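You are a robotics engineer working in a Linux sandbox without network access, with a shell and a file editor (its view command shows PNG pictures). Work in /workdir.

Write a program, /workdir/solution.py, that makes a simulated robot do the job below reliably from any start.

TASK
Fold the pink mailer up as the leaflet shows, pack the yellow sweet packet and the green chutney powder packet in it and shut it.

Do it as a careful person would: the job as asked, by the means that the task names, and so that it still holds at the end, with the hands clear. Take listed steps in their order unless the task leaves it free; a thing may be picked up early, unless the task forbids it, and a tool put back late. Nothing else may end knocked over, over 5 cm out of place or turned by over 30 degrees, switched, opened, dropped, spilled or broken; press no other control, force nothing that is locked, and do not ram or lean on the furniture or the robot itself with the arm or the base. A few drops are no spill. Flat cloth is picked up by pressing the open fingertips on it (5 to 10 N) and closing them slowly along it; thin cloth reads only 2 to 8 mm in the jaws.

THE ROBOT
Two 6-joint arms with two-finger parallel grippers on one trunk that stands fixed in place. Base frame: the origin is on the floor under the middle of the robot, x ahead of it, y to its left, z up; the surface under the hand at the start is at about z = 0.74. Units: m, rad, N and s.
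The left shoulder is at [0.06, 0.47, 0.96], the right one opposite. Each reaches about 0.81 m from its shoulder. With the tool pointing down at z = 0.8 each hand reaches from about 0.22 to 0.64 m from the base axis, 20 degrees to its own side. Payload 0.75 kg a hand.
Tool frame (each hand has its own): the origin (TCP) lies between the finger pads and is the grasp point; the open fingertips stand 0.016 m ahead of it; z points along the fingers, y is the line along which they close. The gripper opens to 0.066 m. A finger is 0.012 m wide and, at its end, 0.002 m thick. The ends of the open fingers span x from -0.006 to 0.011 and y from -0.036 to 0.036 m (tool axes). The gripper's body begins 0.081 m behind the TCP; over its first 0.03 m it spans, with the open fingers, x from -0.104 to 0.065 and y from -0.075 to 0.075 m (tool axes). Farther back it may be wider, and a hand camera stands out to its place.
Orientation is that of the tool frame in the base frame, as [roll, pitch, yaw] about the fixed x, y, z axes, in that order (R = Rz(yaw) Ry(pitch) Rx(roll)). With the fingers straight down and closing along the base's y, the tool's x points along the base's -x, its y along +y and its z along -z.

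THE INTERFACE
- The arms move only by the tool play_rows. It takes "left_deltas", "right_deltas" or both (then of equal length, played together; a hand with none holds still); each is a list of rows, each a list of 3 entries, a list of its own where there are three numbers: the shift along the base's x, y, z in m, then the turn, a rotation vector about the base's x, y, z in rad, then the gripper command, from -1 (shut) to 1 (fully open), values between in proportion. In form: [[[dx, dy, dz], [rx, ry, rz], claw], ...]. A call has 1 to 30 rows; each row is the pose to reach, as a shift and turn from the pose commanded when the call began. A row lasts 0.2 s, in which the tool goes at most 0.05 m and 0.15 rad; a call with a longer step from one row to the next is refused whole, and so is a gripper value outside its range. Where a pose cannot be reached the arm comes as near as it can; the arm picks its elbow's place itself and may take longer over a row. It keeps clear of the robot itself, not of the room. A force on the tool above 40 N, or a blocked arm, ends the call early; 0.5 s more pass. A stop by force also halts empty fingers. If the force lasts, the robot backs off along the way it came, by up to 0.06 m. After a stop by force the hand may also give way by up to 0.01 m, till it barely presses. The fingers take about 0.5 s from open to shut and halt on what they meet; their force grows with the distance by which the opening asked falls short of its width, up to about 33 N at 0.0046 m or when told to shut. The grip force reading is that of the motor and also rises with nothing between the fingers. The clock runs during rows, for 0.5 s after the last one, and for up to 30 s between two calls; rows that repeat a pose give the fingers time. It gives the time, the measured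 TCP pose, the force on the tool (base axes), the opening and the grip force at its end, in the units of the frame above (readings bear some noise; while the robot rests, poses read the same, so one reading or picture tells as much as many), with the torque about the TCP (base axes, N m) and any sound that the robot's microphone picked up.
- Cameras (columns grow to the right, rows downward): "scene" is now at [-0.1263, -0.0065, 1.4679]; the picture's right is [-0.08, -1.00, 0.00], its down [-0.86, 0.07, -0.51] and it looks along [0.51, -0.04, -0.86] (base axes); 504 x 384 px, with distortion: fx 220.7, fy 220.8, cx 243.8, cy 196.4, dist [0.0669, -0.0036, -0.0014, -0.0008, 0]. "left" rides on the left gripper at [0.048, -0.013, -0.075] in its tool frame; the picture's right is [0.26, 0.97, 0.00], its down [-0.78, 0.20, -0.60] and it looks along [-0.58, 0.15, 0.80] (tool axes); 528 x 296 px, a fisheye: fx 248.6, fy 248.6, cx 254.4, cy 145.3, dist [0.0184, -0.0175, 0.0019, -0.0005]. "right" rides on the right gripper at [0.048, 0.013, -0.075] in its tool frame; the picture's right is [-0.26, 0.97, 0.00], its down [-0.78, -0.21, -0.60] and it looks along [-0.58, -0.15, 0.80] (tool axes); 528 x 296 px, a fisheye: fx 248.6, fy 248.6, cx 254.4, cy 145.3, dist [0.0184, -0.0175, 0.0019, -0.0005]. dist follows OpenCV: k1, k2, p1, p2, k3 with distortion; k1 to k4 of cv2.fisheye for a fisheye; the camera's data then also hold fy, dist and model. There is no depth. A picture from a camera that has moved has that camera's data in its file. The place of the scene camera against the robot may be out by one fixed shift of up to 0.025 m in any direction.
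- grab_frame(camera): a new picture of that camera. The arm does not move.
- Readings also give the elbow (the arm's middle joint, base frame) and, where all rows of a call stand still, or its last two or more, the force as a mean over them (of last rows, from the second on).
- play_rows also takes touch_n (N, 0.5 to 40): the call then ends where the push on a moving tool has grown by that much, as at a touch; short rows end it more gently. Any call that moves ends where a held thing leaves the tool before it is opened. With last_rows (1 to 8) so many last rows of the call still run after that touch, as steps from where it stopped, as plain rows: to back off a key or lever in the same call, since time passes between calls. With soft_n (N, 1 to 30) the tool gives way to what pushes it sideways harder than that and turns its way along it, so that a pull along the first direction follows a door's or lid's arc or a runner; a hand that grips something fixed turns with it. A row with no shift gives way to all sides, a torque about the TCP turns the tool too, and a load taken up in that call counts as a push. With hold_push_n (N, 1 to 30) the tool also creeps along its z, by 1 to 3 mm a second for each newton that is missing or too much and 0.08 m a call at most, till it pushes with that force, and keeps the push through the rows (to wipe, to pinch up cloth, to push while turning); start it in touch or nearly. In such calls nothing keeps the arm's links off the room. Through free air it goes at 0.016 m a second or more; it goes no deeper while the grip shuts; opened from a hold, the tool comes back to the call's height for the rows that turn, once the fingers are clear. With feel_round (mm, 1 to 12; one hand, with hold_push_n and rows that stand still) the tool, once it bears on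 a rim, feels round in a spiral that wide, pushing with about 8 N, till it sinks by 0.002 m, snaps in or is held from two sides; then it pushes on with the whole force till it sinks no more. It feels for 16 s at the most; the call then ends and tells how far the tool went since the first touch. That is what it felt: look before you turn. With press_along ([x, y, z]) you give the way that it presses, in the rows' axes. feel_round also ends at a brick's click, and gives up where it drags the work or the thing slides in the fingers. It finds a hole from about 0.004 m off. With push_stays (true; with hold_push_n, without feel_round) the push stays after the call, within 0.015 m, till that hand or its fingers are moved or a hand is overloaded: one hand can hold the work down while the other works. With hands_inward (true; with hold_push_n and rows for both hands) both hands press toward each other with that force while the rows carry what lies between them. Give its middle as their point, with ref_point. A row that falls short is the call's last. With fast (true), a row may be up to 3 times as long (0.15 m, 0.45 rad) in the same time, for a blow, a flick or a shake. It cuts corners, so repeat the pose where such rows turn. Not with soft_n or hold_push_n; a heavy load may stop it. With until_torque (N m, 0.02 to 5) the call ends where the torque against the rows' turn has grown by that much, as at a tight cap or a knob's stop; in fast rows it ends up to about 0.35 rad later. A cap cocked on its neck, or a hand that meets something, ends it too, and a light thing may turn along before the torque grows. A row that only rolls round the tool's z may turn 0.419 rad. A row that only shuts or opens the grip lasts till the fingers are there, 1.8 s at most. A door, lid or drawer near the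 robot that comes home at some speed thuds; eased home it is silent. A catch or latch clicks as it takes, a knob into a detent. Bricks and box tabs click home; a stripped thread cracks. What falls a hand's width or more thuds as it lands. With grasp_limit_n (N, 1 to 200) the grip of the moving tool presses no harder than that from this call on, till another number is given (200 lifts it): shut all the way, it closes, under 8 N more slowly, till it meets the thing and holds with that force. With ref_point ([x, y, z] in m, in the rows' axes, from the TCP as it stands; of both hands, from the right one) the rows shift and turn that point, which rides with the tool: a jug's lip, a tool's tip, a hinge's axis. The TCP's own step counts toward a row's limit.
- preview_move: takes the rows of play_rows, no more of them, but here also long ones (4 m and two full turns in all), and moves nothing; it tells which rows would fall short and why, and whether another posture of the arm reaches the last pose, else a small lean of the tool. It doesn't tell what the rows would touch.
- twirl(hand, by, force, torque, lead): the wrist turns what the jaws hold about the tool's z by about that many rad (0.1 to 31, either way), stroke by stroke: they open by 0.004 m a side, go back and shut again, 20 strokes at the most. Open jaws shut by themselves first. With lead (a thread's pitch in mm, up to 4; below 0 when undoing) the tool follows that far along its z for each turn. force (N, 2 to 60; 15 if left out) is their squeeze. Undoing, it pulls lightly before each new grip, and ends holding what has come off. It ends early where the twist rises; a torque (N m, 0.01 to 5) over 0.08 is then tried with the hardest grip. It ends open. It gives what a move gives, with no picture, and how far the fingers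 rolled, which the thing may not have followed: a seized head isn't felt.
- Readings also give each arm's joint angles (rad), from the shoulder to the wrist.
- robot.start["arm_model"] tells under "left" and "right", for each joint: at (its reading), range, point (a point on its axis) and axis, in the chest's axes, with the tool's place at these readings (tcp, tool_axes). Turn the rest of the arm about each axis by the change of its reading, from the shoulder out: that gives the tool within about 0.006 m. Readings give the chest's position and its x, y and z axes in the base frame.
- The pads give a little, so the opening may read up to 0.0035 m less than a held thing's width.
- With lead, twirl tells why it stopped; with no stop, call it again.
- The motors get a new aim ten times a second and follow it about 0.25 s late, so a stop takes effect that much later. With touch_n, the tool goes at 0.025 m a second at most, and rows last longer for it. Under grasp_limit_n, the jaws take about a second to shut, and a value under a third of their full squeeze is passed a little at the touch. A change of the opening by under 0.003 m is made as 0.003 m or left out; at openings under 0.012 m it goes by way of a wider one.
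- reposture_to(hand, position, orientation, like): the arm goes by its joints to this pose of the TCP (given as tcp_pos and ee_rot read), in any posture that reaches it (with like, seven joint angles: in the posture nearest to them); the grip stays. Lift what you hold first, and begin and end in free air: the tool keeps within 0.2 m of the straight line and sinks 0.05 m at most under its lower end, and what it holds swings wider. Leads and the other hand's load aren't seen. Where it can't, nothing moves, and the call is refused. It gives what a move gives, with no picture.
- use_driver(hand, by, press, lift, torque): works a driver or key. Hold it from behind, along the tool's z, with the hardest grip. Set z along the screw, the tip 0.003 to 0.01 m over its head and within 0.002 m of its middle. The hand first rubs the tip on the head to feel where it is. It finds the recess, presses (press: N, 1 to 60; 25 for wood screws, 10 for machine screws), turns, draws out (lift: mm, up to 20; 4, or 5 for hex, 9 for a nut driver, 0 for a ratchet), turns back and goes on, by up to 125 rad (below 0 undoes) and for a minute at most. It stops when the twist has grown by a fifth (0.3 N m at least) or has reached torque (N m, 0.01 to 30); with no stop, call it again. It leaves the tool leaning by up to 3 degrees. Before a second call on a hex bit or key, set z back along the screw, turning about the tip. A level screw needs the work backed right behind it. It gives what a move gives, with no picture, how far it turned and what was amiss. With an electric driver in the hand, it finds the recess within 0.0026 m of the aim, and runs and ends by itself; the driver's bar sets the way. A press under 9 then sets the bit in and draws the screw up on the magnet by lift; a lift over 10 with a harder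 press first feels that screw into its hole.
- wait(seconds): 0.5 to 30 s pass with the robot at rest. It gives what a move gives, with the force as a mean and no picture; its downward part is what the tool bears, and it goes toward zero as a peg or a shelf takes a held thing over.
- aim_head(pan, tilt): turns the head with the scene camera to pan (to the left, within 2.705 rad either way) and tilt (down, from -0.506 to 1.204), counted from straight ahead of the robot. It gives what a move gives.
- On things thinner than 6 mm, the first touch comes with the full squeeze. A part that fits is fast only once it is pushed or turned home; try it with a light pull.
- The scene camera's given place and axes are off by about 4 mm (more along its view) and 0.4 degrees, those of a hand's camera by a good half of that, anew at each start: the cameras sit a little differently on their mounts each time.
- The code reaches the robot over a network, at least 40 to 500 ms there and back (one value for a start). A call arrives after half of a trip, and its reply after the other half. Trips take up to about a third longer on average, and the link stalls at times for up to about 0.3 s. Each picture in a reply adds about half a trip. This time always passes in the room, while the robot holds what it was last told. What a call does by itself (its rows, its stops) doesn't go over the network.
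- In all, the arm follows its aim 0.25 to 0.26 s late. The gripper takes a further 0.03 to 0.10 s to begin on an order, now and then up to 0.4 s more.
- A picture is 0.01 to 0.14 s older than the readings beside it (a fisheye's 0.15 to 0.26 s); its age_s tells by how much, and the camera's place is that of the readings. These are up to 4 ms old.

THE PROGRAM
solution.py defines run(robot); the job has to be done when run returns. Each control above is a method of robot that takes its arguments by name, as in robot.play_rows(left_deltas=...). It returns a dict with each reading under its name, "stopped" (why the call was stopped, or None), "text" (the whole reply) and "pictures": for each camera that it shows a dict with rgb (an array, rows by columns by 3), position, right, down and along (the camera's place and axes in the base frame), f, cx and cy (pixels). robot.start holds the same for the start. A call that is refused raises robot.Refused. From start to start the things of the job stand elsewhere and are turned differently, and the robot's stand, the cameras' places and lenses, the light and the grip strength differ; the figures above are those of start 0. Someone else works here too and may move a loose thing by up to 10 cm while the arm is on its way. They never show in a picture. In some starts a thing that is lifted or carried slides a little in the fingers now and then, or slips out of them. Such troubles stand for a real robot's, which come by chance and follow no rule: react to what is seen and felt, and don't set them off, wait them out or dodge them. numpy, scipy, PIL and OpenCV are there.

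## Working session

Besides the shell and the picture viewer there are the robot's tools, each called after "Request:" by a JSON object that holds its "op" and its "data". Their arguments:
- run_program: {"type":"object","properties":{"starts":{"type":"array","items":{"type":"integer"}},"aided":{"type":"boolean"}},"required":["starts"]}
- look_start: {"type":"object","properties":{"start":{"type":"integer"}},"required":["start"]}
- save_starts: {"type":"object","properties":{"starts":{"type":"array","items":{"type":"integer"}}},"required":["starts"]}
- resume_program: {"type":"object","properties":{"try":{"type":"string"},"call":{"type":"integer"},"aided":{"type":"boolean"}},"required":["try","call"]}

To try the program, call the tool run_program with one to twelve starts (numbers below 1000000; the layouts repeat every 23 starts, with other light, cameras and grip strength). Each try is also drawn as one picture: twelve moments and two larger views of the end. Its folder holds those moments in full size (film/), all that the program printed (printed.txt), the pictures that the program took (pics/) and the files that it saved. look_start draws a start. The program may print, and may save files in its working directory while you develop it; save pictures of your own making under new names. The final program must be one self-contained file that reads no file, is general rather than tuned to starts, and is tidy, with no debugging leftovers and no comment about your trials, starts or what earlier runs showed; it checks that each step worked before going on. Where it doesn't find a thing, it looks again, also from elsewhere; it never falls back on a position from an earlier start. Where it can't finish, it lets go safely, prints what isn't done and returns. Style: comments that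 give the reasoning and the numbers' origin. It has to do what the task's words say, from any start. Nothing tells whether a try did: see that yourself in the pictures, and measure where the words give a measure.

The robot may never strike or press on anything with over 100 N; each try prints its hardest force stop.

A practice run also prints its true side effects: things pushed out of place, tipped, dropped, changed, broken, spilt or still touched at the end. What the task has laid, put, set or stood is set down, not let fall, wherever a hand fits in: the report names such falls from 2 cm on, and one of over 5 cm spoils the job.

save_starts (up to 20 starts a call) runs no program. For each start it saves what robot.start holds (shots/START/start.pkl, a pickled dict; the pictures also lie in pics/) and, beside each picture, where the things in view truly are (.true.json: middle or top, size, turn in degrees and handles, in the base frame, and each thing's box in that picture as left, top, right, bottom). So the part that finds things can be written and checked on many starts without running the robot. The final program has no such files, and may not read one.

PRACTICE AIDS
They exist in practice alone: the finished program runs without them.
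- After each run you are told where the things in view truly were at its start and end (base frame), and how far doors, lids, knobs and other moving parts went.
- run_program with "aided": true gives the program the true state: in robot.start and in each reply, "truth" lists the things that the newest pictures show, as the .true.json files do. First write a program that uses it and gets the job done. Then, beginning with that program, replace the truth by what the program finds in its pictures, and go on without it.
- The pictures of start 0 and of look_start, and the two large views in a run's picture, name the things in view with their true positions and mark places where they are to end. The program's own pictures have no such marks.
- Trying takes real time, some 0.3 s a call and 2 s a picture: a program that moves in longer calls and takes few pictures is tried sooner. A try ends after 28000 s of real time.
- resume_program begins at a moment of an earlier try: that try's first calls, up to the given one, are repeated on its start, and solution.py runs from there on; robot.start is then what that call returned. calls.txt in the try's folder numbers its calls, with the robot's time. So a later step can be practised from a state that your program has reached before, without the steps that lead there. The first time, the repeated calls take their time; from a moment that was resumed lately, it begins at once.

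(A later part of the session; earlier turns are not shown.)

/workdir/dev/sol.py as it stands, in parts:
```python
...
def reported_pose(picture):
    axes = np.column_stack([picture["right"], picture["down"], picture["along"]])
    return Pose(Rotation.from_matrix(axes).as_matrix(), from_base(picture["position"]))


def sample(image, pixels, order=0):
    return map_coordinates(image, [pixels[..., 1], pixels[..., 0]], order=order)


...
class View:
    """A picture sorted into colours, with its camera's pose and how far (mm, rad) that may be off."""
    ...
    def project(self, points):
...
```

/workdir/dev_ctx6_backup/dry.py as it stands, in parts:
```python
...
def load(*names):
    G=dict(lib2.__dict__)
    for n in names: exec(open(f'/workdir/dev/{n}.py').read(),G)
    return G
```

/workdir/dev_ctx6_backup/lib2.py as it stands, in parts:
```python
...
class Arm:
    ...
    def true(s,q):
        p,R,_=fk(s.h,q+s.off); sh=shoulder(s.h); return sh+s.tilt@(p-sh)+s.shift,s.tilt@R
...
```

```bash
cd /workdir && cat dev/lib2.py
```

```text
import numpy as np, cv2, pickle, re
from scipy.spatial.transform import Rotation as Rot
np.set_printoptions(precision=4,suppress=True,linewidth=200)
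HANDS=('left','right'); SIDE={'left':1,'right':-1}
U,V,UP=np.eye(3)
def unit(v):
    v=np.array(v,float); return v/np.linalg.norm(v)
def frame(z, y):
    z=unit(z); y=np.array(y,float); y=unit(y-z*(y@z))
    return np.column_stack([np.cross(y,z),y,z])
def rot(axis,deg): return Rot.from_rotvec(unit(axis)*np.radians(deg)).as_matrix()
def expm(v): return Rot.from_rotvec(v).as_matrix()
def logm(R): return Rot.from_matrix(R).as_rotvec()
def Rz(a): c,s=np.cos(a),np.sin(a); return np.array([[c,-s,0],[s,c,0],[0,0,1]])
def Ry(a): c,s=np.cos(a),np.sin(a); return np.array([[c,0,s],[0,1,0],[-s,0,c]])
def wrap(a): return (a+np.pi)%(2*np.pi)-np.pi
def shoulder(h): return np.array([0.06,0.47*SIDE[h],0.96])
def ik(h,p,R,near=None):
    s=-SIDE[h]; w=np.array(p)-0.1997*R[:,2]-shoulder(h)
    a=np.arctan2(w[1],w[0]); r=np.hypot(w[0],w[1]); d=np.linalg.norm(w)
    L1,L2,off=0.3058,0.3,np.arctan2(0.0595,0.3)
    e=np.arccos(np.clip((d*d-L1*L1-L2*L2)/(2*L1*L2),-1,1))
    q2=np.arctan2(r,w[2])-np.arctan2(L2*np.sin(e),L1+L2*np.cos(e))-off; q4=e+off
    M=(Rz(a)@Ry(q2+q4)).T@R
    q6=np.arccos(np.clip(M[2,2],-1,1)); q5=np.arctan2(M[1,2],M[0,2]); q7=np.arctan2(M[2,1],-M[2,0])
    q=np.array([s*a,q2,q4,s*q5,q6,s*q7])
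    if near is not None:
        o=q.copy(); o[3]=wrap(o[3]+np.pi); o[4]*=-1; o[5]=wrap(o[5]+np.pi)
        if abs(wrap(o[3]-near[3]))<abs(wrap(q[3]-near[3])): q=o
    return q
def fk(h,q):
    s=-SIDE[h]; A=Rz(s*q[0]); sh=shoulder(h)
    el=sh+A@Ry(q[1])@[0.0595,0,0.3]; R4=A@Ry(q[1]+q[2]); w=el+R4@[0,0,0.3]
    R5=R4@Rz(s*q[3]); R6=R5@Ry(q[4]); R=R6@Rz(s*q[5]); p=w+0.1997*R[:,2]
    ax=np.array([s*A[:,2],A[:,1],A[:,1],s*R4[:,2],R5[:,1],s*R6[:,2]])
    J=np.vstack([np.cross(ax,p-np.array([sh,sh,el,w,w,w])).T,ax.T])
    return p,R,J
DEAD=np.array([4.9,1.9,6.5,2,1.8,4.1])/1000; SAG=np.array([0,53.6,34,95,41,0])/1000
KP=np.array([43,265,227,78,37,10.4])
LOG=[]; DRY=None
class Arm:
    def __init__(s,h):
        s.h=h; s.off=np.zeros(6); s.shift=np.zeros(3); s.tilt=np.eye(3); s.dir=np.zeros(6); s.bias=np.zeros(6); s.push=np.zeros(3)
    def true(s,q):
        p,R,_=fk(s.h,q+s.off); sh=shoulder(s.h); return sh+s.tilt@(p-sh)+s.shift,s.tilt@R
    def joints(s,p,R,near=None):
        sh=shoulder(s.h); return ik(s.h,sh+s.tilt.T@(p-s.shift-sh),s.tilt.T@R,near)-s.off
    def order(s,q,push):
        p,R,J=fk(s.h,q); at=lambda z:J[:3]+np.cross(J[3:].T,z*R[:,2]).T; lever=at(-0.08)[2]; dead=DEAD.copy(); dead[1]+=0.0225*abs(lever[1])
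        return q+SAG*lever+[0,0.0054,0,0,0,0]+dead*s.dir+s.bias+at(0.016).T@push/KP
class Bot:
    def __init__(s,robot):
        s.robot=robot; s.arm={h:Arm(h) for h in HANDS}; s.T={}; s.A={}; s.n=0; s.take(robot.start); s.M=(np.zeros(3),np.eye(3))
        for h,a in s.arm.items():
            a.cmd=fk(h,a.q)[:2]; a.goal=a.q.copy(); a.grip=s.r[h+'_grip_width']
    def take(s,r):
        s.live=r.get('truth') or getattr(s,'live',[])
        for t in r.get('truth',[]): s.T[t['name'].replace('pink mailer ','')]=t
        if 'left_tcp_pos' not in r: return
        s.r=r
        for h,a in s.arm.items():
            near=np.array(r[h+'_joint angles'])[[0,1,3,4,5,6]]
            p=np.array(r[h+'_tcp_pos']); q=near.copy()
            pq,_,J=fk(h,q); a.q=q+np.linalg.lstsq(np.vstack([J[:3]/0.0001,np.eye(6)/0.0005]),np.r_[(p-pq)/0.0001,np.zeros(6)],rcond=None)[0]
    def local(s,p,R): return s.M[1].T@(p-s.M[0]),s.M[1].T@R
    def world(s,p,R): return s.M[0]+s.M[1]@p,s.M[1]@R
    def at(s,h): return s.local(*s.arm[h].true(s.arm[h].q))
    def aim(s,h): return s.local(*s.arm[h].true(s.arm[h].goal))
    def sync(s,h,p,R):
        a=s.arm[h]; s.take(s.robot.reposture_to(hand=h,position=list(map(float,p)),orientation=Rot.from_matrix(R).as_euler('xyz').tolist())); s.n+=1
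        a.cmd=(np.array(p,float),R); a.goal=a.q.copy(); a.dir[:]=0
    def resync(s,h):
        a=s.arm[h]; p,R,_=fk(h,a.order(a.goal,a.push)); s.take(s.robot.reposture_to(hand=h,position=list(map(float,p)),orientation=Rot.from_matrix(R).as_euler('xyz').tolist())); s.n+=1; a.cmd=(p,R)
    def send(s,orders,**opt):
        """orders: hand -> list of (q_cmd, width)"""
        prev={h:s.arm[h].cmd for h in orders}; first={h:fk(h,L[0][0])[:2] for h,L in orders.items()}
        n=int(max(max(np.linalg.norm(first[h][0]-prev[h][0])/0.045,np.linalg.norm(logm(first[h][1]@prev[h][1].T))/0.14) for h in orders))
        if n:
            print('  bridge',n)
            for h,L in orders.items(): q0=ik(h,*prev[h],L[0][0]); orders[h]=[(q0+(L[0][0]-q0)*(i+1)/(n+2),L[0][1]) for i in range(n+1)]+L
        N=len(next(iter(orders.values())))
        for i in range(0,N,30):
            kw={}; last={}
            for h,L in orders.items():
                a=s.arm[h]; rows=[]
                for q,g in L[i:i+30]:
                    p,R,_=fk(h,q); rows.append([(p-a.cmd[0]).tolist(),logm(R@a.cmd[1].T).tolist(),float(np.clip(g/0.033-1,-1,1))])
                kw[h+'_deltas']=rows; last[h]=(p,R),g
            s.take(s.robot.play_rows(**kw,**opt)); s.n+=1
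            for h in orders:
                a=s.arm[h]; a.cmd,a.grip=last[h]; LOG.append((h,s.n,a.goal.copy(),ik(h,*a.cmd,a.q),a.q.copy(),a.dir.copy(),np.r_[s.r.get(h+'_mean force',s.r[h+'_force']),s.r[h+'_wrist_torque']]))
            odd=[l for l in s.r['text'].split('\n') if not l.startswith(('t:','left_','right_','chest','head','left joints','right joints','stops so'))]
            if odd: print('  >>',odd)
            if s.r['stopped'] and 'left the tool' in s.r['text']:
                row=int(re.search(r'stopped in row (\d+)',s.r['text']).group(1))
                for h in orders: s.resync(h)
                return s.send({h:L[i+row-1:] for h,L in orders.items()},**opt)
            if s.r['stopped'] or any('reach' in l or 'short' in l for l in odd):
                for h in orders:
                    a=s.arm[h]; a.cmd=fk(h,a.q)[:2]; a.goal=a.q.copy(); a.push=np.zeros(3)
                print('STOPPED'); raise SystemExit(0)
        return True
    def go(s,left=None,right=None,v=0.025,w=0.1,hold=1,joint=False,**opt):
        """waypoints: dict(p,R,g,f) in the mailer frame"""
        paths={h:(p if isinstance(p,list) else [p]) for h,p in (('left',left),('right',right)) if p is not None}
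        K=max(len(p) for p in paths.values()); orders={h:[] for h in paths}
        for k in range(K):
            seg={}; n=1
            for h,P in paths.items():
                a=s.arm[h]; t=P[min(k,len(P)-1)]; p0,R0=s.aim(h); g0=orders[h][-1][1] if orders[h] else a.grip
                p1,R1=np.array(t.get('p',p0),float),t.get('R',R0); f1=s.M[1]@t['f'] if 'f' in t else a.push
                q1=a.joints(*s.world(p1,R1),None if joint else a.goal); rv=logm(R1@R0.T)
                if q1[2]<0.3 or q1[1]>1.22 or q1[4]>2.19 or abs(q1[5])>3.05 or abs(q1[4])<0.15: print('  !reach',h,k,q1)
                seg[h]=(p0,R0,p1,rv,a.goal.copy(),q1,a.push,f1,g0,t.get('g',g0))
                n=max(n,t.get('n',1),np.linalg.norm(p1-p0)/v,np.linalg.norm(rv)/w,abs(q1-a.goal).max()/(w if joint else 1.5*w),np.linalg.norm(f1-a.push)/4)
                if joint: n=max(n,abs(q1-a.goal)[:3].max()*0.5/v)
            n=int(np.ceil(n-1e-6))
            if joint:
                for h,(p0,R0,p1,rv,q0,q1,*_) in seg.items():
                    Rs=[fk(h,q0+f*(q1-q0))[1] for f in np.linspace(0,1,9)]
                    n=max(n,int(np.ceil(8*max(np.linalg.norm(logm(A@B.T)) for A,B in zip(Rs,Rs[1:]))/0.13)))
                if DRY:
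                    for f in (0.2,0.4,0.6,0.8):
                        for h,(p0,R0,p1,rv,q0,q1,*_) in seg.items(): s.arm[h].goal=q0+f*(q1-q0)
                        DRY(s,[],{h:g[8]+f*(g[9]-g[8]) for h,g in seg.items()},True)
                    for h,g in seg.items(): s.arm[h].goal=g[4].copy()
            for h,(p0,R0,p1,rv,q0,q1,f0,f1,g0,g1) in seg.items():
                a=s.arm[h]
                for i in range(1,n+1):
                    f=i/n
                    q=q0+f*(q1-q0) if joint else a.joints(*s.world(p0+f*(p1-p0),expm(rv*f)@R0),a.goal)
                    a.dir=np.clip(a.dir+np.clip((q-a.goal)/0.001,-1,1),-1,1); a.goal=q; a.push=f0+f*(f1-f0)
                    if f0.any() and not f1.any(): a.bias=a.bias*(n-i)/(n-i+1)
                    orders[h].append((a.order(q,a.push),g0+f*(g1-g0)))
            if DRY: DRY(s,[P[min(k,len(P)-1)] for P in paths.values()],{h:o[-1][1] for h,o in orders.items()})
        for h in orders: orders[h]+=[orders[h][-1]]*hold
        return s.send(orders,**opt)
    def settle(s,*hands,tol=0.001,tries=4):
        for _ in range(tries):
            orders={}
            for h in hands:
                a=s.arm[h]; e=a.goal-a.q
                if np.linalg.norm(a.true(a.q)[0]-a.true(a.goal)[0])<tol: continue
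                big=abs(e)>0.001; same=big&(e*a.dir>0)
                a.bias=np.clip(a.bias+np.where(same,e,0.5*e*big),-0.02,0.02); a.dir=np.where(big,np.sign(e),a.dir*0.5)
                orders[h]=[(a.order(a.goal,a.push),a.grip)]*2
            if not orders: return
            s.send(orders)
    def pic(s,c):
        r=s.robot.grab_frame(camera=c); s.take(r); s.n+=1
        return r['pictures'][c]
    def show(s,tag='',hands=HANDS,tip=(0,0,0.016)):
        out=f'[{s.n}] {tag}'
        for h in hands:
            p,R=s.at(h); p=p+R@tip; g,G=s.aim(h); e=p-g-G@tip; f=s.M[1].T@np.array(s.r.get(h+'_mean force',s.r[h+'_force']))
            out+=f' {h[0].upper()} {(p*1000).round(1)} e{(e*1000).round(1)} f{f.round().astype(int)} g{s.r[h+"_grip_width"]*1000:.0f}'
        print(' '.join(out.split())); checkpoint(s)
    def truepose(s):
        import sys; sys.path.insert(0,'/workdir/dev'); import geo
        ab=lambda n:''.join(w[0] for w in n.split()); P=[];Q=[]
        m=s.T['pink mailer']; c=np.array(m['centre'][:2]); yaw=np.radians(m['yaw']+90); num=den=0
        live=[t for t in s.live if 'pivot' in t and ab(t['name'].replace('pink mailer ','')) in('low','row','fw','bw')]
        ax=[np.arctan2(t['axis'][1],t['axis'][0]) for t in live]
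        if ax: yaw+=np.mean([(a-yaw+np.pi/4)%(np.pi/2)-np.pi/4 for a in ax])
        return c,yaw
    def ang(s):
        ab=lambda n:''.join(w[0] for w in n.split())
        m=s.T['pink mailer']; c,yaw=s.truepose(); d=s.M[1].T@(np.r_[c,0.74]-s.M[0])*1000; live=[t['name'].replace('pink mailer ','') for t in s.live]
        now={ab(k):round(t['now']) for k,t in sorted(s.T.items()) if 'now' in t}; was=getattr(s,'was',{}); s.was=now
        print(f"   d({d[0]:.0f},{d[1]:.0f},{np.degrees(yaw-np.arctan2(s.M[1][1,0],s.M[1][0,0])):.1f})",'tilt %s'%m['tilt'] if m['tilt'] else '',' '.join(f"{k}={a}" for k,a in now.items() if a!=was.get(k,0)),'| ?',*[ab(k) for k,t in s.T.items() if 'now' in t and k not in live and ab(k) in getattr(s,'watch',())])
    def mailer(s):
        c,yaw=s.truepose(); s.M=np.r_[c,0.74],Rz(yaw)
    def wait(s,t): s.take(s.robot.wait(seconds=t)); s.n+=1
def tipat(p,R,y=0,**k): return dict(p=np.array(p)/1000-R@np.array([0,y/1000,0.016]),R=R,**k)
def cal3(b):
    for h,off,sh,tl in (('left',[21,7,-3,-79,-31,-38],[-8,-9,0],[8,-4,0]),('right',[11,-2,-8,-36,-21,4],[-8,4,-1],[-10,1,0])):
        a=b.arm[h]; a.off=np.array(off)/1000; a.shift=np.array(sh)/1000; a.tilt=expm(np.array(tl)/1000)
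STATES={}
def checkpoint(b):
    STATES[b.n]=pickle.dumps({k:v for k,v in b.__dict__.items() if k not in('robot','r','arm')}|{'arm':{h:a.__dict__ for h,a in b.arm.items()}})
    pickle.dump(STATES,open('states.pkl','wb')); pickle.dump(LOG,open('log.pkl','wb'))
def restore(robot,run,n):
    b=Bot(robot); d=pickle.loads(pickle.load(open(f'/workdir/runs/{run}/states.pkl','rb'))[n])
    for h,a in d.pop('arm').items(): b.arm[h].__dict__.update(a)
    b.__dict__.update(d); b.take(robot.start); return b

def cs(a): return np.cos(np.radians(a)),np.sin(np.radians(a))
def tip(p,R,g=0,finger=0,**k):
    """fingertip (finger +-1 on tool +-y, 0 middle) at p (mm) with gap g (mm)"""
    return dict(p=(np.array(p,float)-R@np.array([0,finger*g/2,16]))/1000,R=R,g=g/1000,**k)
def hinged(T,t):
    R,o=T; return dict(t,p=R@t['p']+o/1000,R=R@t['R'])
def fold(h,d,a,T=None):
    R=rot(np.cross([*d,0],UP),a); h3=np.array([*h,1.3]); R0,t0=T or (np.eye(3),np.zeros(3)); return R0@R,R0@(h3-R@h3)+t0
HAND={1:'left',-1:'right'}
```

```bash
cd /workdir && cat dev/geo.py dev/dry.py; echo ------; cat dev/t2.py; echo -----; cat dev/sheet.py; ls shots/0 shots/0/pics; ls runs | tail -5; ls runs/052*
```

```text
import numpy as np, cv2
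from scipy.spatial import ConvexHull
from lib2 import *
def rect(u0,u1,v0,v1): return [(u0,v0),(u1,v0),(u1,v1),(u0,v1)]
PAN={'base':(None,None,None,rect(-56.5,56.5,-90.8,90.8)),
 'fw':('base',(-56.5,0),(-1,0),rect(-118.5,-56.5,-87.4,87.4)),'bw':('base',(56.5,0),(1,0),rect(56.5,119.7,-87.4,87.4)),
 'l':('bw',(119.7,0),(1,0),rect(119.7,229,-79.5,79.5)),'tf':('l',(229,0),(1,0),[(229,-75),(267,-74.5),(279,-69),(285.5,-57),(285.5,57),(279,69),(267,74.5),(229,75)])}
for k,s in (('l',1),('r',-1)):
    m=lambda P:[(u,v*s) for u,v in P]
    PAN[k+'fe']=('fw',(0,87.4*s),(0,s),m([(-59.5,87.4),(-117.5,87.4),(-117.5,112),(-102.5,137.5),(-61,137.5)]))
    PAN[k+'be']=('bw',(0,87.4*s),(0,s),m([(59.5,87.4),(117.5,87.4),(117,112),(102,137.5),(61,137.5)]))
    PAN[k+'ow']=('base',(0,90.8*s),(0,s),m(rect(-58,58,90.8,153.8))); PAN[k+'wt']=(k+'ow',(0,153.8*s),(0,s),m(rect(-56,56,153.8,160.6)))
    PAN[k+'iw']=(k+'wt',(0,160.6*s),(0,s),m([(-53.8,160.6),(53.8,160.6),(52.3,220.3),(39,223),(-39,223),(-52.3,220.3)]))
    PAN[k+'lw']=('l',(0,79.5*s),(0,s),m([(121.5,79.5),(127,98),(137,112),(150,123.5),(167,131),(185,133.5),(203,132.5),(222,79.5)]))
def card(A):
    T={}; out={}
    for k,(par,h,d,P) in PAN.items():
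        if par is None: T[k]=(np.eye(3),np.zeros(3))
        else:
            R=rot(np.cross([*d,0],UP),A.get(k,0)); h3=np.array([*h,1.3]); R0,t0=T[par]; T[k]=(R0@R,R0@(h3-R@h3)+t0)
        out[k]=np.c_[np.array(P),np.full(len(P),1.3)]@T[k][0].T+T[k][1]
    return out
def dense(P,step=4):
    c=P.mean(0); Q=[]
    for a,b in zip(P,np.roll(P,-1,0)):
        n=int(np.linalg.norm(b-a)/step*1.5)+1; e=a+(b-a)*np.arange(n)[:,None]/n; m=int(np.linalg.norm(e-c,axis=1).max()/step)+1
        Q.append((e[None]+(c-e)[None]*(np.arange(m)/m)[:,None,None]).reshape(-1,3))
    return np.vstack(Q)
def box(x,y,z): return np.array([[a,b,c] for a in x for b in y for c in z],float)
def hand(h,g):
    H={}
    for s,n in ((1,'f+'),(-1,'f-')):
        H[n]=np.array([[x*sx+1,s*(g/2+y),z] for z,x,ys in ((16,6,(0,2)),(-25,20,(4,20)),(-45,29,(6,24)),(-55,26,(7,25)),(-81,22,(7,25))) for y in ys for sx in (1,-1)])
    H['rail']=box((-25,20),(-75,75),(-105,-81)); y=-13*SIDE[h]; H['cam']=box((20,64),(y-10,y+10),(-97,-74))
    H['mot']=box((-40,22),(-25,25),(-165,-105)); H['d405']=np.array([[x,y,z] for x,z in ((-104,-97),(-66,-112),(-114,-122),(-78,-139),(-40,-134),(-40,-118)) for y in (-24,24)],float)
    H['wr']=box((-35,35),(-35,35),(-228,-165)); return H
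def solids(h,p,R,g,M):
    S={k:P@R.T+p*1000 for k,P in hand(h,g*1000).items()}
    pw,Rw=M[0]+M[1]@p,M[1]@R; q=ik(h,pw,Rw); A=Rz(-SIDE[h]*q[0]); R4=A@Ry(q[1]+q[2]); el=shoulder(h)+A@Ry(q[1])@[0.0595,0,0.3]
    S['arm']=((box((-25,25),(-30,30),(0,300))/1000@R4.T+el)-M[0])@M[1]*1000
    return S,q
def sd(P,Q):
    E=ConvexHull(P).equations; return (Q@E[:,:3].T+E[:,3]).max(1).min()
def edges(P):
    Q=[]
    for t in ConvexHull(P).simplices:
        for i in range(3): Q.append(P[t[i]]+(P[t[i-1]]-P[t[i]])*np.linspace(0,1,12)[:,None])
    return np.vstack(Q)
def check(A,poses,M,lim=8,tag=''):
    """poses: hand -> (p,R,g)"""
    C={k:dense(P) for k,P in card(A).items()}; S={}; out=tag
    for h,(p,R,g) in poses.items():
        S[h],q=solids(h,p,R,g,M); d=np.linalg.norm(M[0]+M[1]@(p-0.1997*R[:,2])-shoulder(h))
        out+=f' | {h[0].upper()} d{d*1000:.0f} q{np.round(q,1).tolist()}'.replace(', ',',')
        for k,P in S[h].items():
            for n,Q in C.items():
                s=sd(P,Q)-1.3
                if s<lim: out+=f' {k}/{n}:{s:.0f}'
            if P[:,2].min()<lim: out+=f' {k}/tab:{P[:,2].min():.0f}'
            W=edges(P)/1000@M[1].T+M[0]; s=np.maximum(W[:,0]-0.18,W[:,2]-0.833).min()*1000
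            if s<20 and k!='arm': out+=f' {k}/PLAT:{s:.0f}'
    if len(S)==2:
        best=min((min(sd(P,edges(Q)),sd(Q,edges(P))),k,n) for k,P in S['left'].items() for n,Q in S['right'].items()); out+=f' | LR {best[1]}/{best[2]}:{best[0]:.0f}'
    print(out)
def draw(A,poses,M,views=((180,30),(270,15)),size=330,sc=0.62,c0=(0,0,95),tag=''):
    F=[]
    def tri(P,col,n=3):
        if n==0 or np.linalg.norm(P-np.roll(P,1,0),axis=1).max()<25: F.append((P,col)); return
        m=(P+np.roll(P,-1,0))/2
        for t in ([P[0],m[0],m[2]],[P[1],m[1],m[0]],[P[2],m[2],m[1]],m): tri(np.array(t),col,n-1)
    for i,(k,P) in enumerate(card(A).items()):
        for a,b in zip(P,np.roll(P,-1,0)): tri(np.array([a,b,P.mean(0)]),np.array([200,150,255])-[0,0,0] if i%2 else np.array([220,170,250]))
    for h,(p,R,g) in poses.items():
        for k,P in solids(h,p,R,g,M)[0].items():
            for t in ConvexHull(P).simplices: tri(P[t],np.array([230,150,90] if h=='left' else [110,200,110])*(0.7 if k in('cam','d405') else 1),2)
    P=np.array([f[0] for f in F]); col=np.array([f[1] for f in F]); n=np.cross(P[:,1]-P[:,0],P[:,2]-P[:,0]); n/=np.linalg.norm(n,axis=1)[:,None]+1e-9
    col=col*(0.5+0.5*abs(n@unit([0.5,0.3,0.8])))[:,None]; T=[]
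    for az,el in views:
        az,el=np.radians([az,el]); e=np.array([np.cos(az)*np.cos(el),np.sin(az)*np.cos(el),np.sin(el)]); r=np.array([-np.sin(az),np.cos(az),0]); u=np.cross(e,r)
        im=np.full((size,size,3),255,np.uint8); X=np.stack([(P-c0)@r,-(P-c0)@u],2)*sc+size/2
        for i in np.argsort((P@e).mean(1)): cv2.fillConvexPoly(im,np.round(X[i]*8).astype(np.int32),col[i].tolist(),shift=3)
        cv2.putText(im,tag,(3,14),0,0.45,(0,0,0),1); T.append(im)
    return np.vstack(T)
def MM(x,y=0,yaw=0): return np.array([x,y,0.74]),Rz(np.radians(yaw))
def P3(t,g=0): return t['p'],t['R'],t.get('g',g)
_C={}
def clear(As,h,t,M,others=(),skip=('base','tab'),reach=0.58):
    """least clearance (mm) of hand pose t against card states As, table, platform, other hand poses; joint margins in mm-like units"""
    p,R,g=P3(t); S,q=solids(h,p,R,g,M); out=[]
    key=repr(As)
    if key not in _C: _C[key]={k:np.vstack([dense(card(A)[k],6) for A in As]) for k in PAN}
    C=_C[key]
    for k,P in S.items():
        E=ConvexHull(P).equations; lo,hi=P.min(0)-40,P.max(0)+40
        for n,Q in C.items():
            if k[0]=='f' and n in skip: continue
            Q=Q[((Q>lo)&(Q<hi)).all(1)]
            if len(Q): out.append(((Q@E[:,:3].T+E[:,3]).max(1).min()-1.3,k+'/'+n))
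        if not(k[0]=='f' and 'tab' in skip): out.append((P[:,2].min()-3,k+'/tab'))
        if k!='arm':
            W=np.vstack([P,(P[:,None]+P[None]).reshape(-1,3)/2])/1000@M[1].T+M[0]; out.append((np.maximum(W[:,0]-0.18,W[:,2]-0.833).min()*1000-5,k+'/PLAT'))
    for ho,to in others:
        So=solids(ho,*P3(to),M)[0]; Q=np.vstack([np.vstack([P,(P[:,None]+P[None]).reshape(-1,3)/2]) for P in So.values()])
        for k,P in S.items(): out.append((sd(P,Q)-15,k+'/OTHER'))
    d=np.linalg.norm(M[0]+M[1]@(p-0.1997*R[:,2])-shoulder(h))
    out+=[((reach-d)*1000+10,'reach'),((2.95-abs(q[5]))*50,'q7'),((q[4]-0.15)*70,'q6'),((3.0-abs(q[3]))*50,'q5')]
    return min(out)
def search(f,x0,sig,n=400,seed=0):
    rg=np.random.default_rng(seed); x=np.array(x0,float); best=f(x); sig=np.array(sig,float)
    for i in range(n):
        y=x+rg.normal(size=len(x))*sig*rg.choice([0.2,0.5,1,2]); v=f(y)
        if v[0]>best[0]: x,best=y,v
    print(x.round(),best); return x
import sys,re; sys.path.insert(0,'/workdir/dev')
import lib2, geo, numpy as np, cv2
from lib2 import *
class Fake:
    def __init__(s):
        s.start=pickle.load(open('/workdir/shots/3/start.pkl','rb'))
class DryBot(Bot):
    def take(s,r):
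        if r: Bot.take(s,r)
    def sync(s,h,p,R): a=s.arm[h]; a.q=a.goal=ik(h,p,R); a.cmd=(p,R)
    def send(s,orders,**opt):
        for h,L in orders.items(): a=s.arm[h]; a.q=a.goal.copy(); a.grip=L[-1][1]; s.rows+=len(L)/len(orders)
        return True
    def pic(s,c): pass
    def wait(s,t): pass
    def ang(s): pass
    def mailer(s): pass
    def settle(s,*a,**k): pass
    def show(s,tag='',*a,**k):
        if s.on: print('--',tag); IM.append(geo.draw(s.A,s.last,s.M,tag=tag,views=s.views))
IM=[]
def hook(b,ts,gs,quiet=False):
    for t in ts: b.A.update(t.get('A',{}))
    b.last={h:(*b.aim(h),gs.get(h,b.arm[h].grip)) for h in HANDS}
    if not b.on: return
    import io,contextlib; o=io.StringIO()
    with contextlib.redirect_stdout(o): geo.check(b.A,b.last,b.M,lim=b.lim)
    parts=o.getvalue().strip().split('|'); out=''
    for p in parts[1:]:
        p=p.strip()
        if p.startswith('LR'): out+=' '+p if int(p.split(':')[1])<25 else ''; continue
        h='left' if p[0]=='L' else 'right'; w=[x for x in p.split()[3:] if not (x[0]=='f' and int(x.split(':')[1])>=-3 and 'PLAT' not in x)]
        q=b.arm[h].goal; odd=h in gs and (int(p.split()[1][1:])>575 or q[4]<0.4 or q[4]>2.1 or abs(q[5])>2.9 or abs(q[3])>2.9)
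        if odd or w: out+=f' {p[0]}{(b.aim(h)[0]*1000).round().astype(int)}'.replace('  ',' ')+(f' {p.split()[1]} q5={q[3]:.1f} q6={q[4]:.1f} q7={q[5]:.1f}' if odd else '')+' '+' '.join(w)
    if out: print('~' if quiet else '',out)
lib2.DRY=hook
def bot(x=0.39,y=0,yaw=0,A={},lim=6):
    b=DryBot(Fake()); b.M=geo.MM(x,y,yaw); b.A=dict(A); b.on=True; b.lim=lim; b.rows=0; b.views=((180,30),(270,15)); return b
def save(cols=5):
    T=IM+[IM[0]*0]*(-len(IM)%cols); cv2.imwrite('/workdir/v/a.png',np.vstack([np.hstack(T[i:i+cols]) for i in range(0,len(T),cols)]))
def load(*names):
    G=dict(lib2.__dict__)
    for n in names: exec(open(f'/workdir/dev/{n}.py').read(),G)
    return G
------
import pickle,time
from sol import *
O=pickle.load(open('fits.pkl','rb')); D={}
for o in O:
    place=np.r_[o['M'][0][:2]*1000,angle_of(*o['M'][1][:2,0])]; F=card_faces(place,{})
    v=View(o['l']['pic'],Pose(o['C'],from_base(o['c'])),(20,0.06)); fit([v],'pink',lambda _:F,np.zeros(0),[],(5,3,3,2))
    i,n,g,t=v.match('pink',F,3); P=np.vstack([p for p,_ in F])[i]+1.3*UP
    sl=np.column_stack([((v.project(P+d)-v.project(P))*n).sum(1) for d in (U,V)]); near=((v.pose.p-P)[:,:2]*sl).sum(1)>0
    for k,x,nn in zip(i,g/norm(sl),near): D.setdefault(k,[]).append((x,nn))
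A=np.array([x for v in D.values() for x in v]); print('near',np.median(A[A[:,1]>0,0]),(A[:,1]>0).sum(),'far',np.median(A[A[:,1]==0,0]))
k=0
for name,P in RIMS.items():
    if not name.startswith('right'): print(name,' '.join(f'({p[0]:.0f},{p[1]:.0f}){np.median(np.array(D[k+j])[:,0]):+.1f}' for j,p in enumerate(P) if len(D.get(k+j,[]))>8 and j%2==0))
    k+=len(P)
-----
import sys,glob,cv2,numpy as np,os,re
# sheet.py RUN [cols] [scale] [from] [to] [cams]
a=sys.argv; run=sorted(glob.glob(f'/workdir/runs/{a[1]}*'))[-1] if a[1]!='last' else sorted(glob.glob('/workdir/runs/*'),key=os.path.getmtime)[-1]
cols=int(a[2]) if len(a)>2 else 3; sc=float(a[3]) if len(a)>3 else 1
lo=int(a[4]) if len(a)>4 else 0; hi=int(a[5]) if len(a)>5 else 9999; cams=a[6] if len(a)>6 else 'lrs'
T=[]
for k,f in enumerate(sorted(glob.glob(run+'/pics/*.png'),key=lambda f:int(os.path.basename(f).split('_')[0]))):
    n=os.path.basename(f)[:-4]
    if not lo<=k<=hi or n.split('_')[1][0] not in cams: continue
    im=cv2.imread(f)
    if 'scene' in n:
        import json; j=json.load(open(f[:-4]+'.json')); X=np.array([0.38,0,0.8])-j['position']
        z=X@j['along']; u=int(j['cx']+j['f']*(X@j['right'])/z); v=int(j['cy']+j['f']*(X@j['down'])/z)
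        im=cv2.resize(cv2.getRectSubPix(im,(198,111),(u,v)),(528,296),interpolation=cv2.INTER_CUBIC)
    else: im=im[::-1,::-1]
    im=(255*(im/255.)**0.75).astype(np.uint8)
    im=cv2.resize(im,None,fx=sc,fy=sc,interpolation=cv2.INTER_AREA if sc<1 else cv2.INTER_CUBIC)
    cv2.putText(im,f'{k} '+n,(5,18),0,0.55,(0,255,255),2); T.append(im)
while len(T)%cols: T.append(T[0]*0)
cv2.imwrite('/workdir/v/s.png',np.vstack([np.hstack(T[i:i+cols]) for i in range(0,len(T),cols)])); print(run,len(T))
shots/0:
pics
start.pkl

shots/0/pics:
000_left.json
000_left.png
000_left.true.json
000_right.json
000_right.png
000_right.true.json
000_scene.json
000_scene.png
000_scene.true.json
048_start3
049_start3
050_start3
051_start3
052_start3
calls.txt
film
film.png
log.pkl
pics
printed.txt
solution.py
states.pkl
```

View /workdir/start0/pics/000_scene.png

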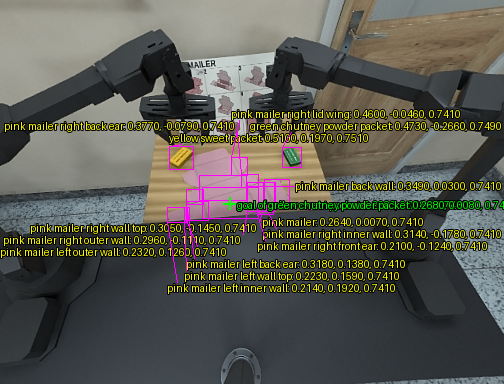

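```bash
cd /workdir && cat dev/lay.py; cat > dev/lay2.py <<'EOF'
import pickle,json,numpy as np,cv2
T=[]
for k in range(23):
    s=pickle.load(open(f'/workdir/shots/{k}/start.pkl','rb')); p=s['pictures']['scene']; im=p['rgb'][:,:,::-1]
    X=np.array([0.42,0,0.74])-p['position']; z=X@p['along']; u=int(p['cx']+p['f']*(X@p['right'])/z); v=int(p['cy']+p['f']*(X@p['down'])/z)
    im=cv2.getRectSubPix(np.ascontiguousarray(im),(300,170),(u,v)).copy(); cv2.putText(im,str(k),(3,14),0,0.5,(0,255,255),1); T.append(im)
T.append(T[0]*0)
cv2.imwrite('/workdir/v/a.png',np.vstack([np.hstack(T[i:i+4]) for i in range(0,24,4)]))
print(s.keys(), s['pictures'].keys(), p.keys())
EOF
python3 dev/lay2.py; python3 -c "
import json
for t in json.load(open('/workdir/shots/3/pics/000_scene.true.json')): print(t)" | cut -c1-330 | head -30
```

```text
import sys; sys.path.insert(0,'/workdir/dev')
import pickle,json,numpy as np,cv2
from vis0 import project,campose
T=[]
for st in range(23):
    s=pickle.load(open(f'/workdir/shots/{st}/start.pkl','rb')); pic=s['pictures']['scene']; c,C=campose(pic); r=0.0035
    X,Y=np.meshgrid(np.arange(0.80,0.10,-r),np.arange(0.53,-0.53,-r),indexing='ij')
    uv=project(pic,(np.c_[X.ravel(),Y.ravel(),np.full(X.size,0.74)]-c)@C).astype(np.float32)
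    im=cv2.remap(pic['rgb'],uv[:,0].reshape(X.shape),uv[:,1].reshape(X.shape),cv2.INTER_LINEAR)[...,::-1].copy()
    px=lambda x,y:(int((0.53-y)/r),int((0.80-x)/r))
    for x in (0.2,0.4,0.6):
        for y in (-0.4,-0.2,0,0.2,0.4): cv2.circle(im,px(x,y),1,(255,255,0),-1)
    j=json.load(open(f'/workdir/shots/{st}/pics/000_scene.true.json'))
    for t in j['things']:
        if 'packet' in t['name']:
            a=np.radians(t['yaw']); R=np.array([[np.cos(a),-np.sin(a)],[np.sin(a),np.cos(a)]]); P=np.array([[1,1],[1,-1],[-1,-1],[-1,1]])*t['size'][:2]/2@R.T+t['centre'][:2]
            cv2.polylines(im,[np.array([px(*p) for p in P])],True,(0,0,255),1)
    cv2.putText(im,str(st),(3,14),0,0.5,(0,255,255),2); T.append(im)
T.append(T[0]*0); cv2.imwrite('/workdir/v/a.png',np.vstack([np.hstack(T[i:i+6]) for i in range(0,24,6)]))
dict_keys(['stopped', 'text', 't', 'left_tcp_pos', 'left_ee_rot', 'left_force', 'left_wrist_torque', 'left_grip_width', 'left_gripper_force', 'left_joint angles', 'left_elbow', 'right_tcp_pos', 'right_ee_rot', 'right_force', 'right_wrist_torque', 'right_grip_width', 'right_gripper_force', 'right_joint angles', 'right_elbow', 'chest position', 'chest axes', 'head pan, tilt', 'pictures', 'arm_model']) dict_keys(['scene', 'right', 'left']) dict_keys(['position', 'right', 'down', 'along', 'f', 'cx', 'cy', 'fy', 'dist', 'model', 'age_s', 'rgb'])
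time_s
things
```

View /workdir/v/a.png

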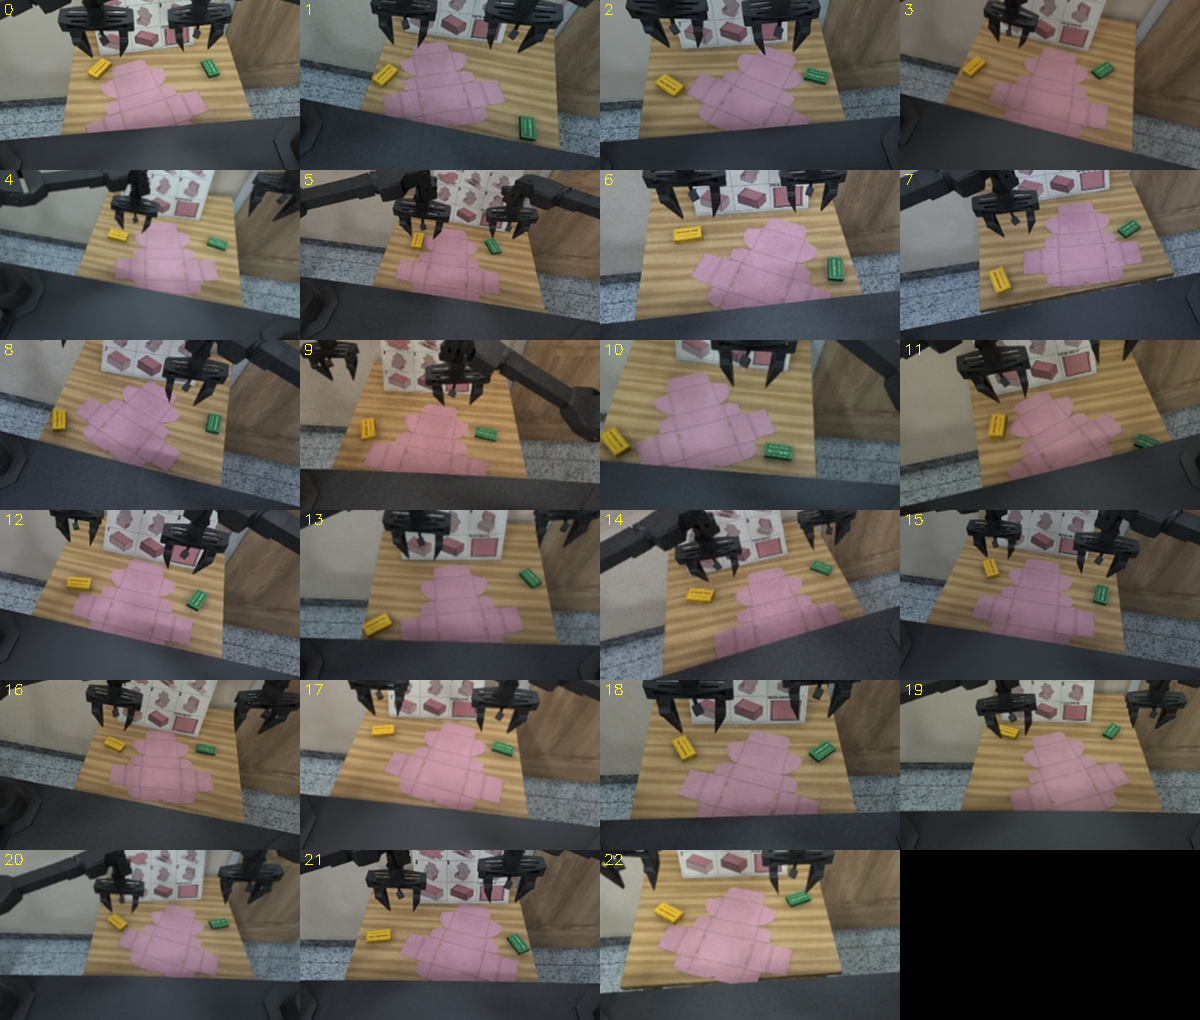

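```bash
cd /workdir && python3 - <<'EOF'
import json,numpy as np
P=np.load('dev/poses.npy'); print(P.shape,P[3])
names=set()
for k in range(23):
    T={}
    for c in ('scene','left','right'):
        for t in json.load(open(f'shots/{k}/pics/000_{c}.true.json'))['things']: T[t['name']]=t; names.add(t['name'])
    m=T['pink mailer']; o=f"{k:2d} M({m['centre'][0]*1000:.0f},{m['centre'][1]*1000:.0f},{(m['yaw']+90+180)%360-180:.0f})"
    for n in ('yellow sweet packet','green chutney powder packet'):
        t=T.get(n)
        if t: o+=f"  {n[0]}({t['centre'][0]*1000:.0f},{t['centre'][1]*1000:.0f},{(t['yaw']+90)%180-90:.0f}) {np.round(np.array(t['size'])*1000).astype(int)}"
    print(o)
print(names)
EOF
python3 dev/lay.py
```

```text
(23, 3) [ 3.34241482e-01 -1.47316358e-02 -1.74212806e-04]
 0 M(264,7,15)  y(510,197,-37) [95 52 22]  g(473,-266,13) [85 48 18]
 1 M(340,27,22)  y(391,265,-25) [95 52 22]  g(279,-272,2) [85 48 18]
 2 M(318,7,-32)  y(423,277,49) [95 52 22]  g(418,-259,66) [85 48 18]
 3 M(334,-15,0)  y(421,314,-22) [95 52 22]  g(551,-204,-39) [85 48 18]
 4 M(338,-66,11)  y(480,184,83) [95 52 22]  g(526,-288,75) [85 48 18]
 5 M(316,8,0)  y(488,173,1) [95 52 22]  g(511,-198,23) [85 48 18]
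 6 M(294,-10,-28)  y(522,220,-86) [95 52 22]  g(320,-263,-11) [85 48 18]
 7 M(377,-113,-6)  y(333,194,15) [95 52 22]  g(470,-327,-63) [85 48 18]
 8 M(358,100,-21)  y(330,367,20) [95 52 22]  g(485,-229,-3) [85 48 18]
 9 M(254,83,-8)  y(389,328,18) [95 52 22]  g(392,-147,76) [85 48 18]
10 M(340,121,23)  y(287,404,45) [95 52 22]  g(303,-111,85) [85 48 18]
11 M(293,-42,19)  y(453,183,-15) [95 52 22]  g(235,-332,50) [85 48 18]
12 M(305,51,-3)  y(401,285,-81) [95 52 22]  g(438,-180,-22) [85 48 18]
13 M(289,-40,9)  y(274,264,-56) [95 52 22]  g(509,-317,33) [85 48 18]
14 M(258,-65,-1)  y(482,192,67) [95 52 22]  g(477,-303,46) [85 48 18]
15 M(317,43,-1)  y(507,253,29) [95 52 22]  g(449,-209,-10) [85 48 18]
16 M(362,-42,6)  y(500,200,72) [95 52 22]  g(564,-233,87) [85 48 18]
17 M(355,24,-11)  y(552,301,-77) [95 52 22]  g(513,-212,74) [85 48 18]
18 M(284,7,-18)  y(485,227,29) [95 52 22]  g(461,-256,-53) [85 48 18]
19 M(310,-66,19)  y(584,202,71) [95 52 22]  g(597,-267,-38) [85 48 18]
20 M(344,-80,-19)  y(494,158,48) [95 52 22]  g(499,-342,-77) [85 48 18]
21 M(316,-42,-17)  y(407,278,-81) [95 52 22]  g(380,-278,26) [85 48 18]
22 M(355,99,-19)  y(519,298,54) [95 52 22]  g(558,-181,-71) [85 48 18]
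{'pink mailer right front ear', 'pink mailer tuck flap', 'pink mailer left inner wall', 'pink mailer left outer wall', 'pink mailer left lid wing', 'pink mailer', 'pink mailer right inner wall', 'pink mailer left back ear', 'pink mailer right back ear', 'pink mailer right outer wall', 'pink mailer inside', 'yellow sweet packet', 'pink mailer back wall', 'green chutney powder packet', 'pink mailer left front ear', 'pink mailer front wall', 'pink mailer left wall top', 'pink mailer lid', 'pink mailer right lid wing', 'pink mailer right wall top'}
```

View /workdir/v/a.png

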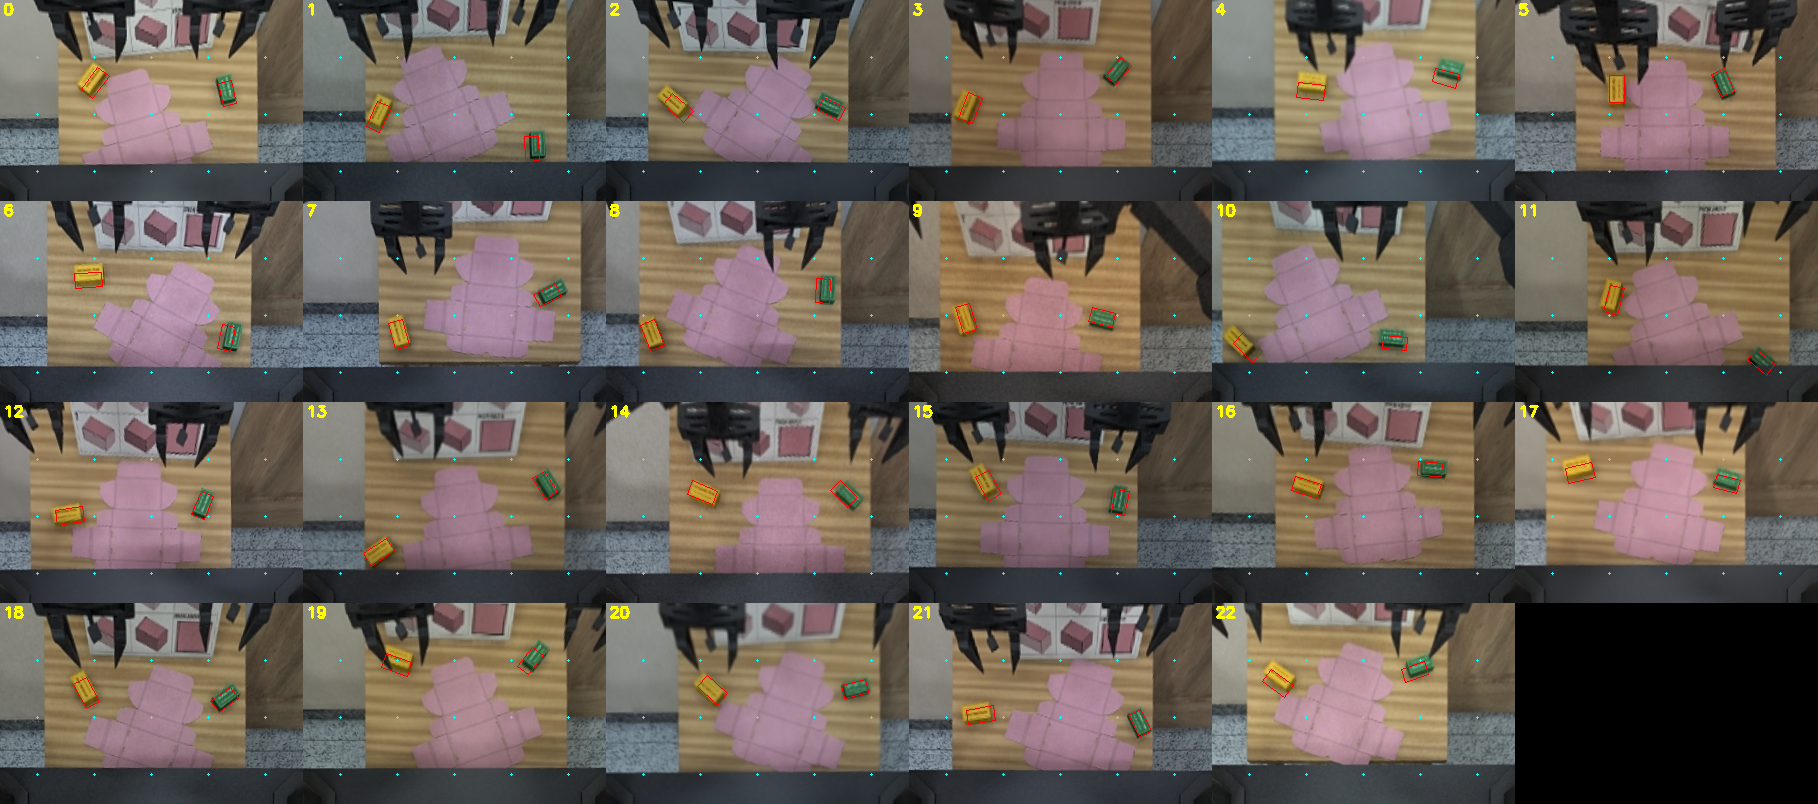

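```bash
cd /workdir && ls runs/039*/pics | grep png | tr '\n' ' '; python3 dev/sheet.py 039 3 0.9 0 14
```

```text
ls: cannot access 'runs/039*/pics': No such file or directory
Traceback (most recent call last):
  File "/workdir/dev/sheet.py", line 20, in <module>
    cv2.imwrite('/workdir/v/s.png',np.vstack([np.hstack(T[i:i+cols]) for i in range(0,len(T),cols)])); print(run,len(T))
                                   ~~~~~~~~~^^^^^^^^^^^^^^^^^^^^^^^^^^^^^^^^^^^^^^^^^^^^^^^^^^^^^^^^
ValueError: need at least one array to concatenate
```

View /workdir/v/s.png

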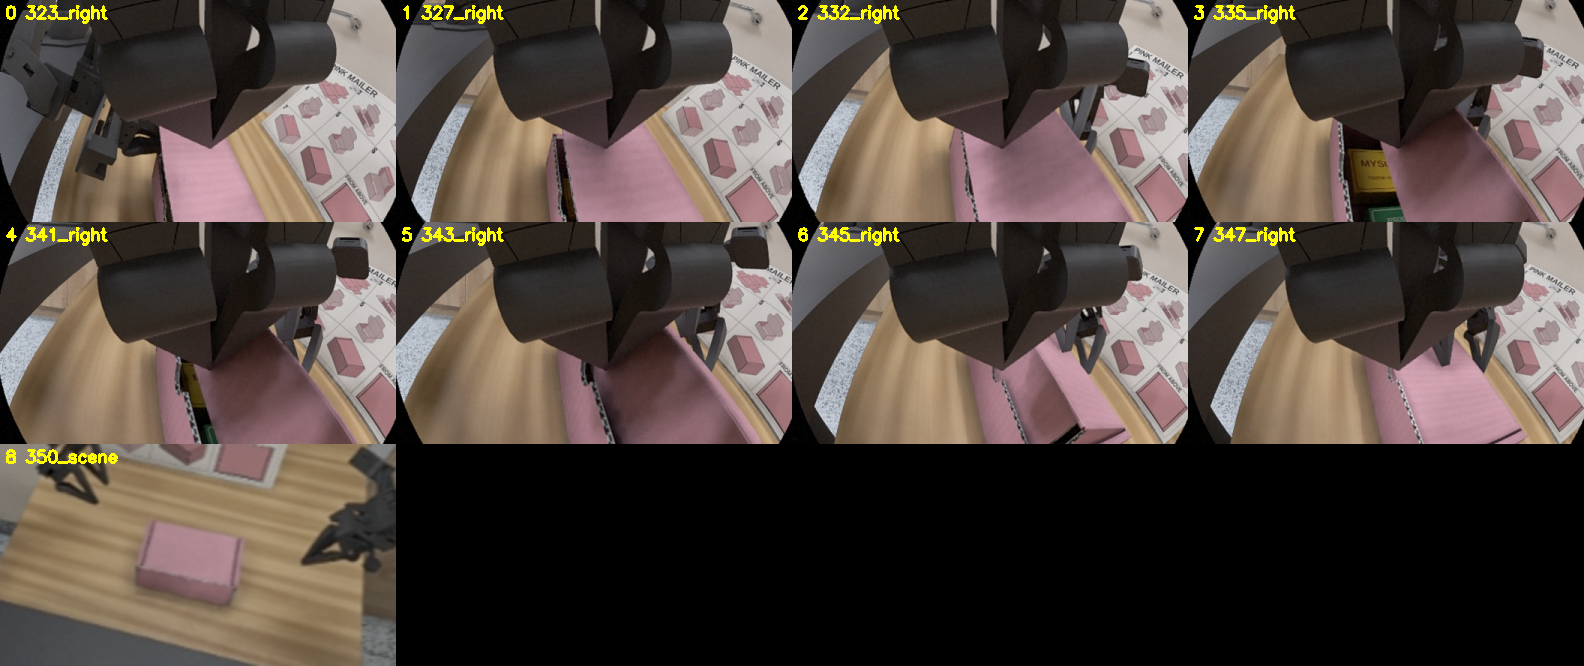

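```bash
cd /workdir && ./mk2 && cat > dev/t3.py <<'EOF'
import pickle,json,time,sys
from sol import *
T=[]
for k in range(23):
    st=pickle.load(open(f'/workdir/shots/{k}/start.pkl','rb')); p=st['pictures']['scene']; v=View(p,reported_pose(p),(1,0.001))
    X,Y=np.meshgrid(np.arange(800,120,-4),np.arange(560,-560,-4),indexing='ij'); px=v.project(np.stack([X,Y,0*X],-1))
    im=np.zeros(X.shape+(3,),np.uint8)
    for c,col in (('wood',(60,110,150)),('pink',(200,150,255)),('yellow',(0,255,255)),('green',(0,200,0))): im[sample(v.masks[c],px)]=col
    cv2.putText(im,str(k),(3,14),0,0.5,(255,255,255),1); T.append(im)
T.append(T[0]*0); cv2.imwrite('/workdir/v/a.png',np.vstack([np.hstack(T[i:i+6]) for i in range(0,24,6)]))
EOF
cd dev && python3 t3.py
```

```text
(no output)
```

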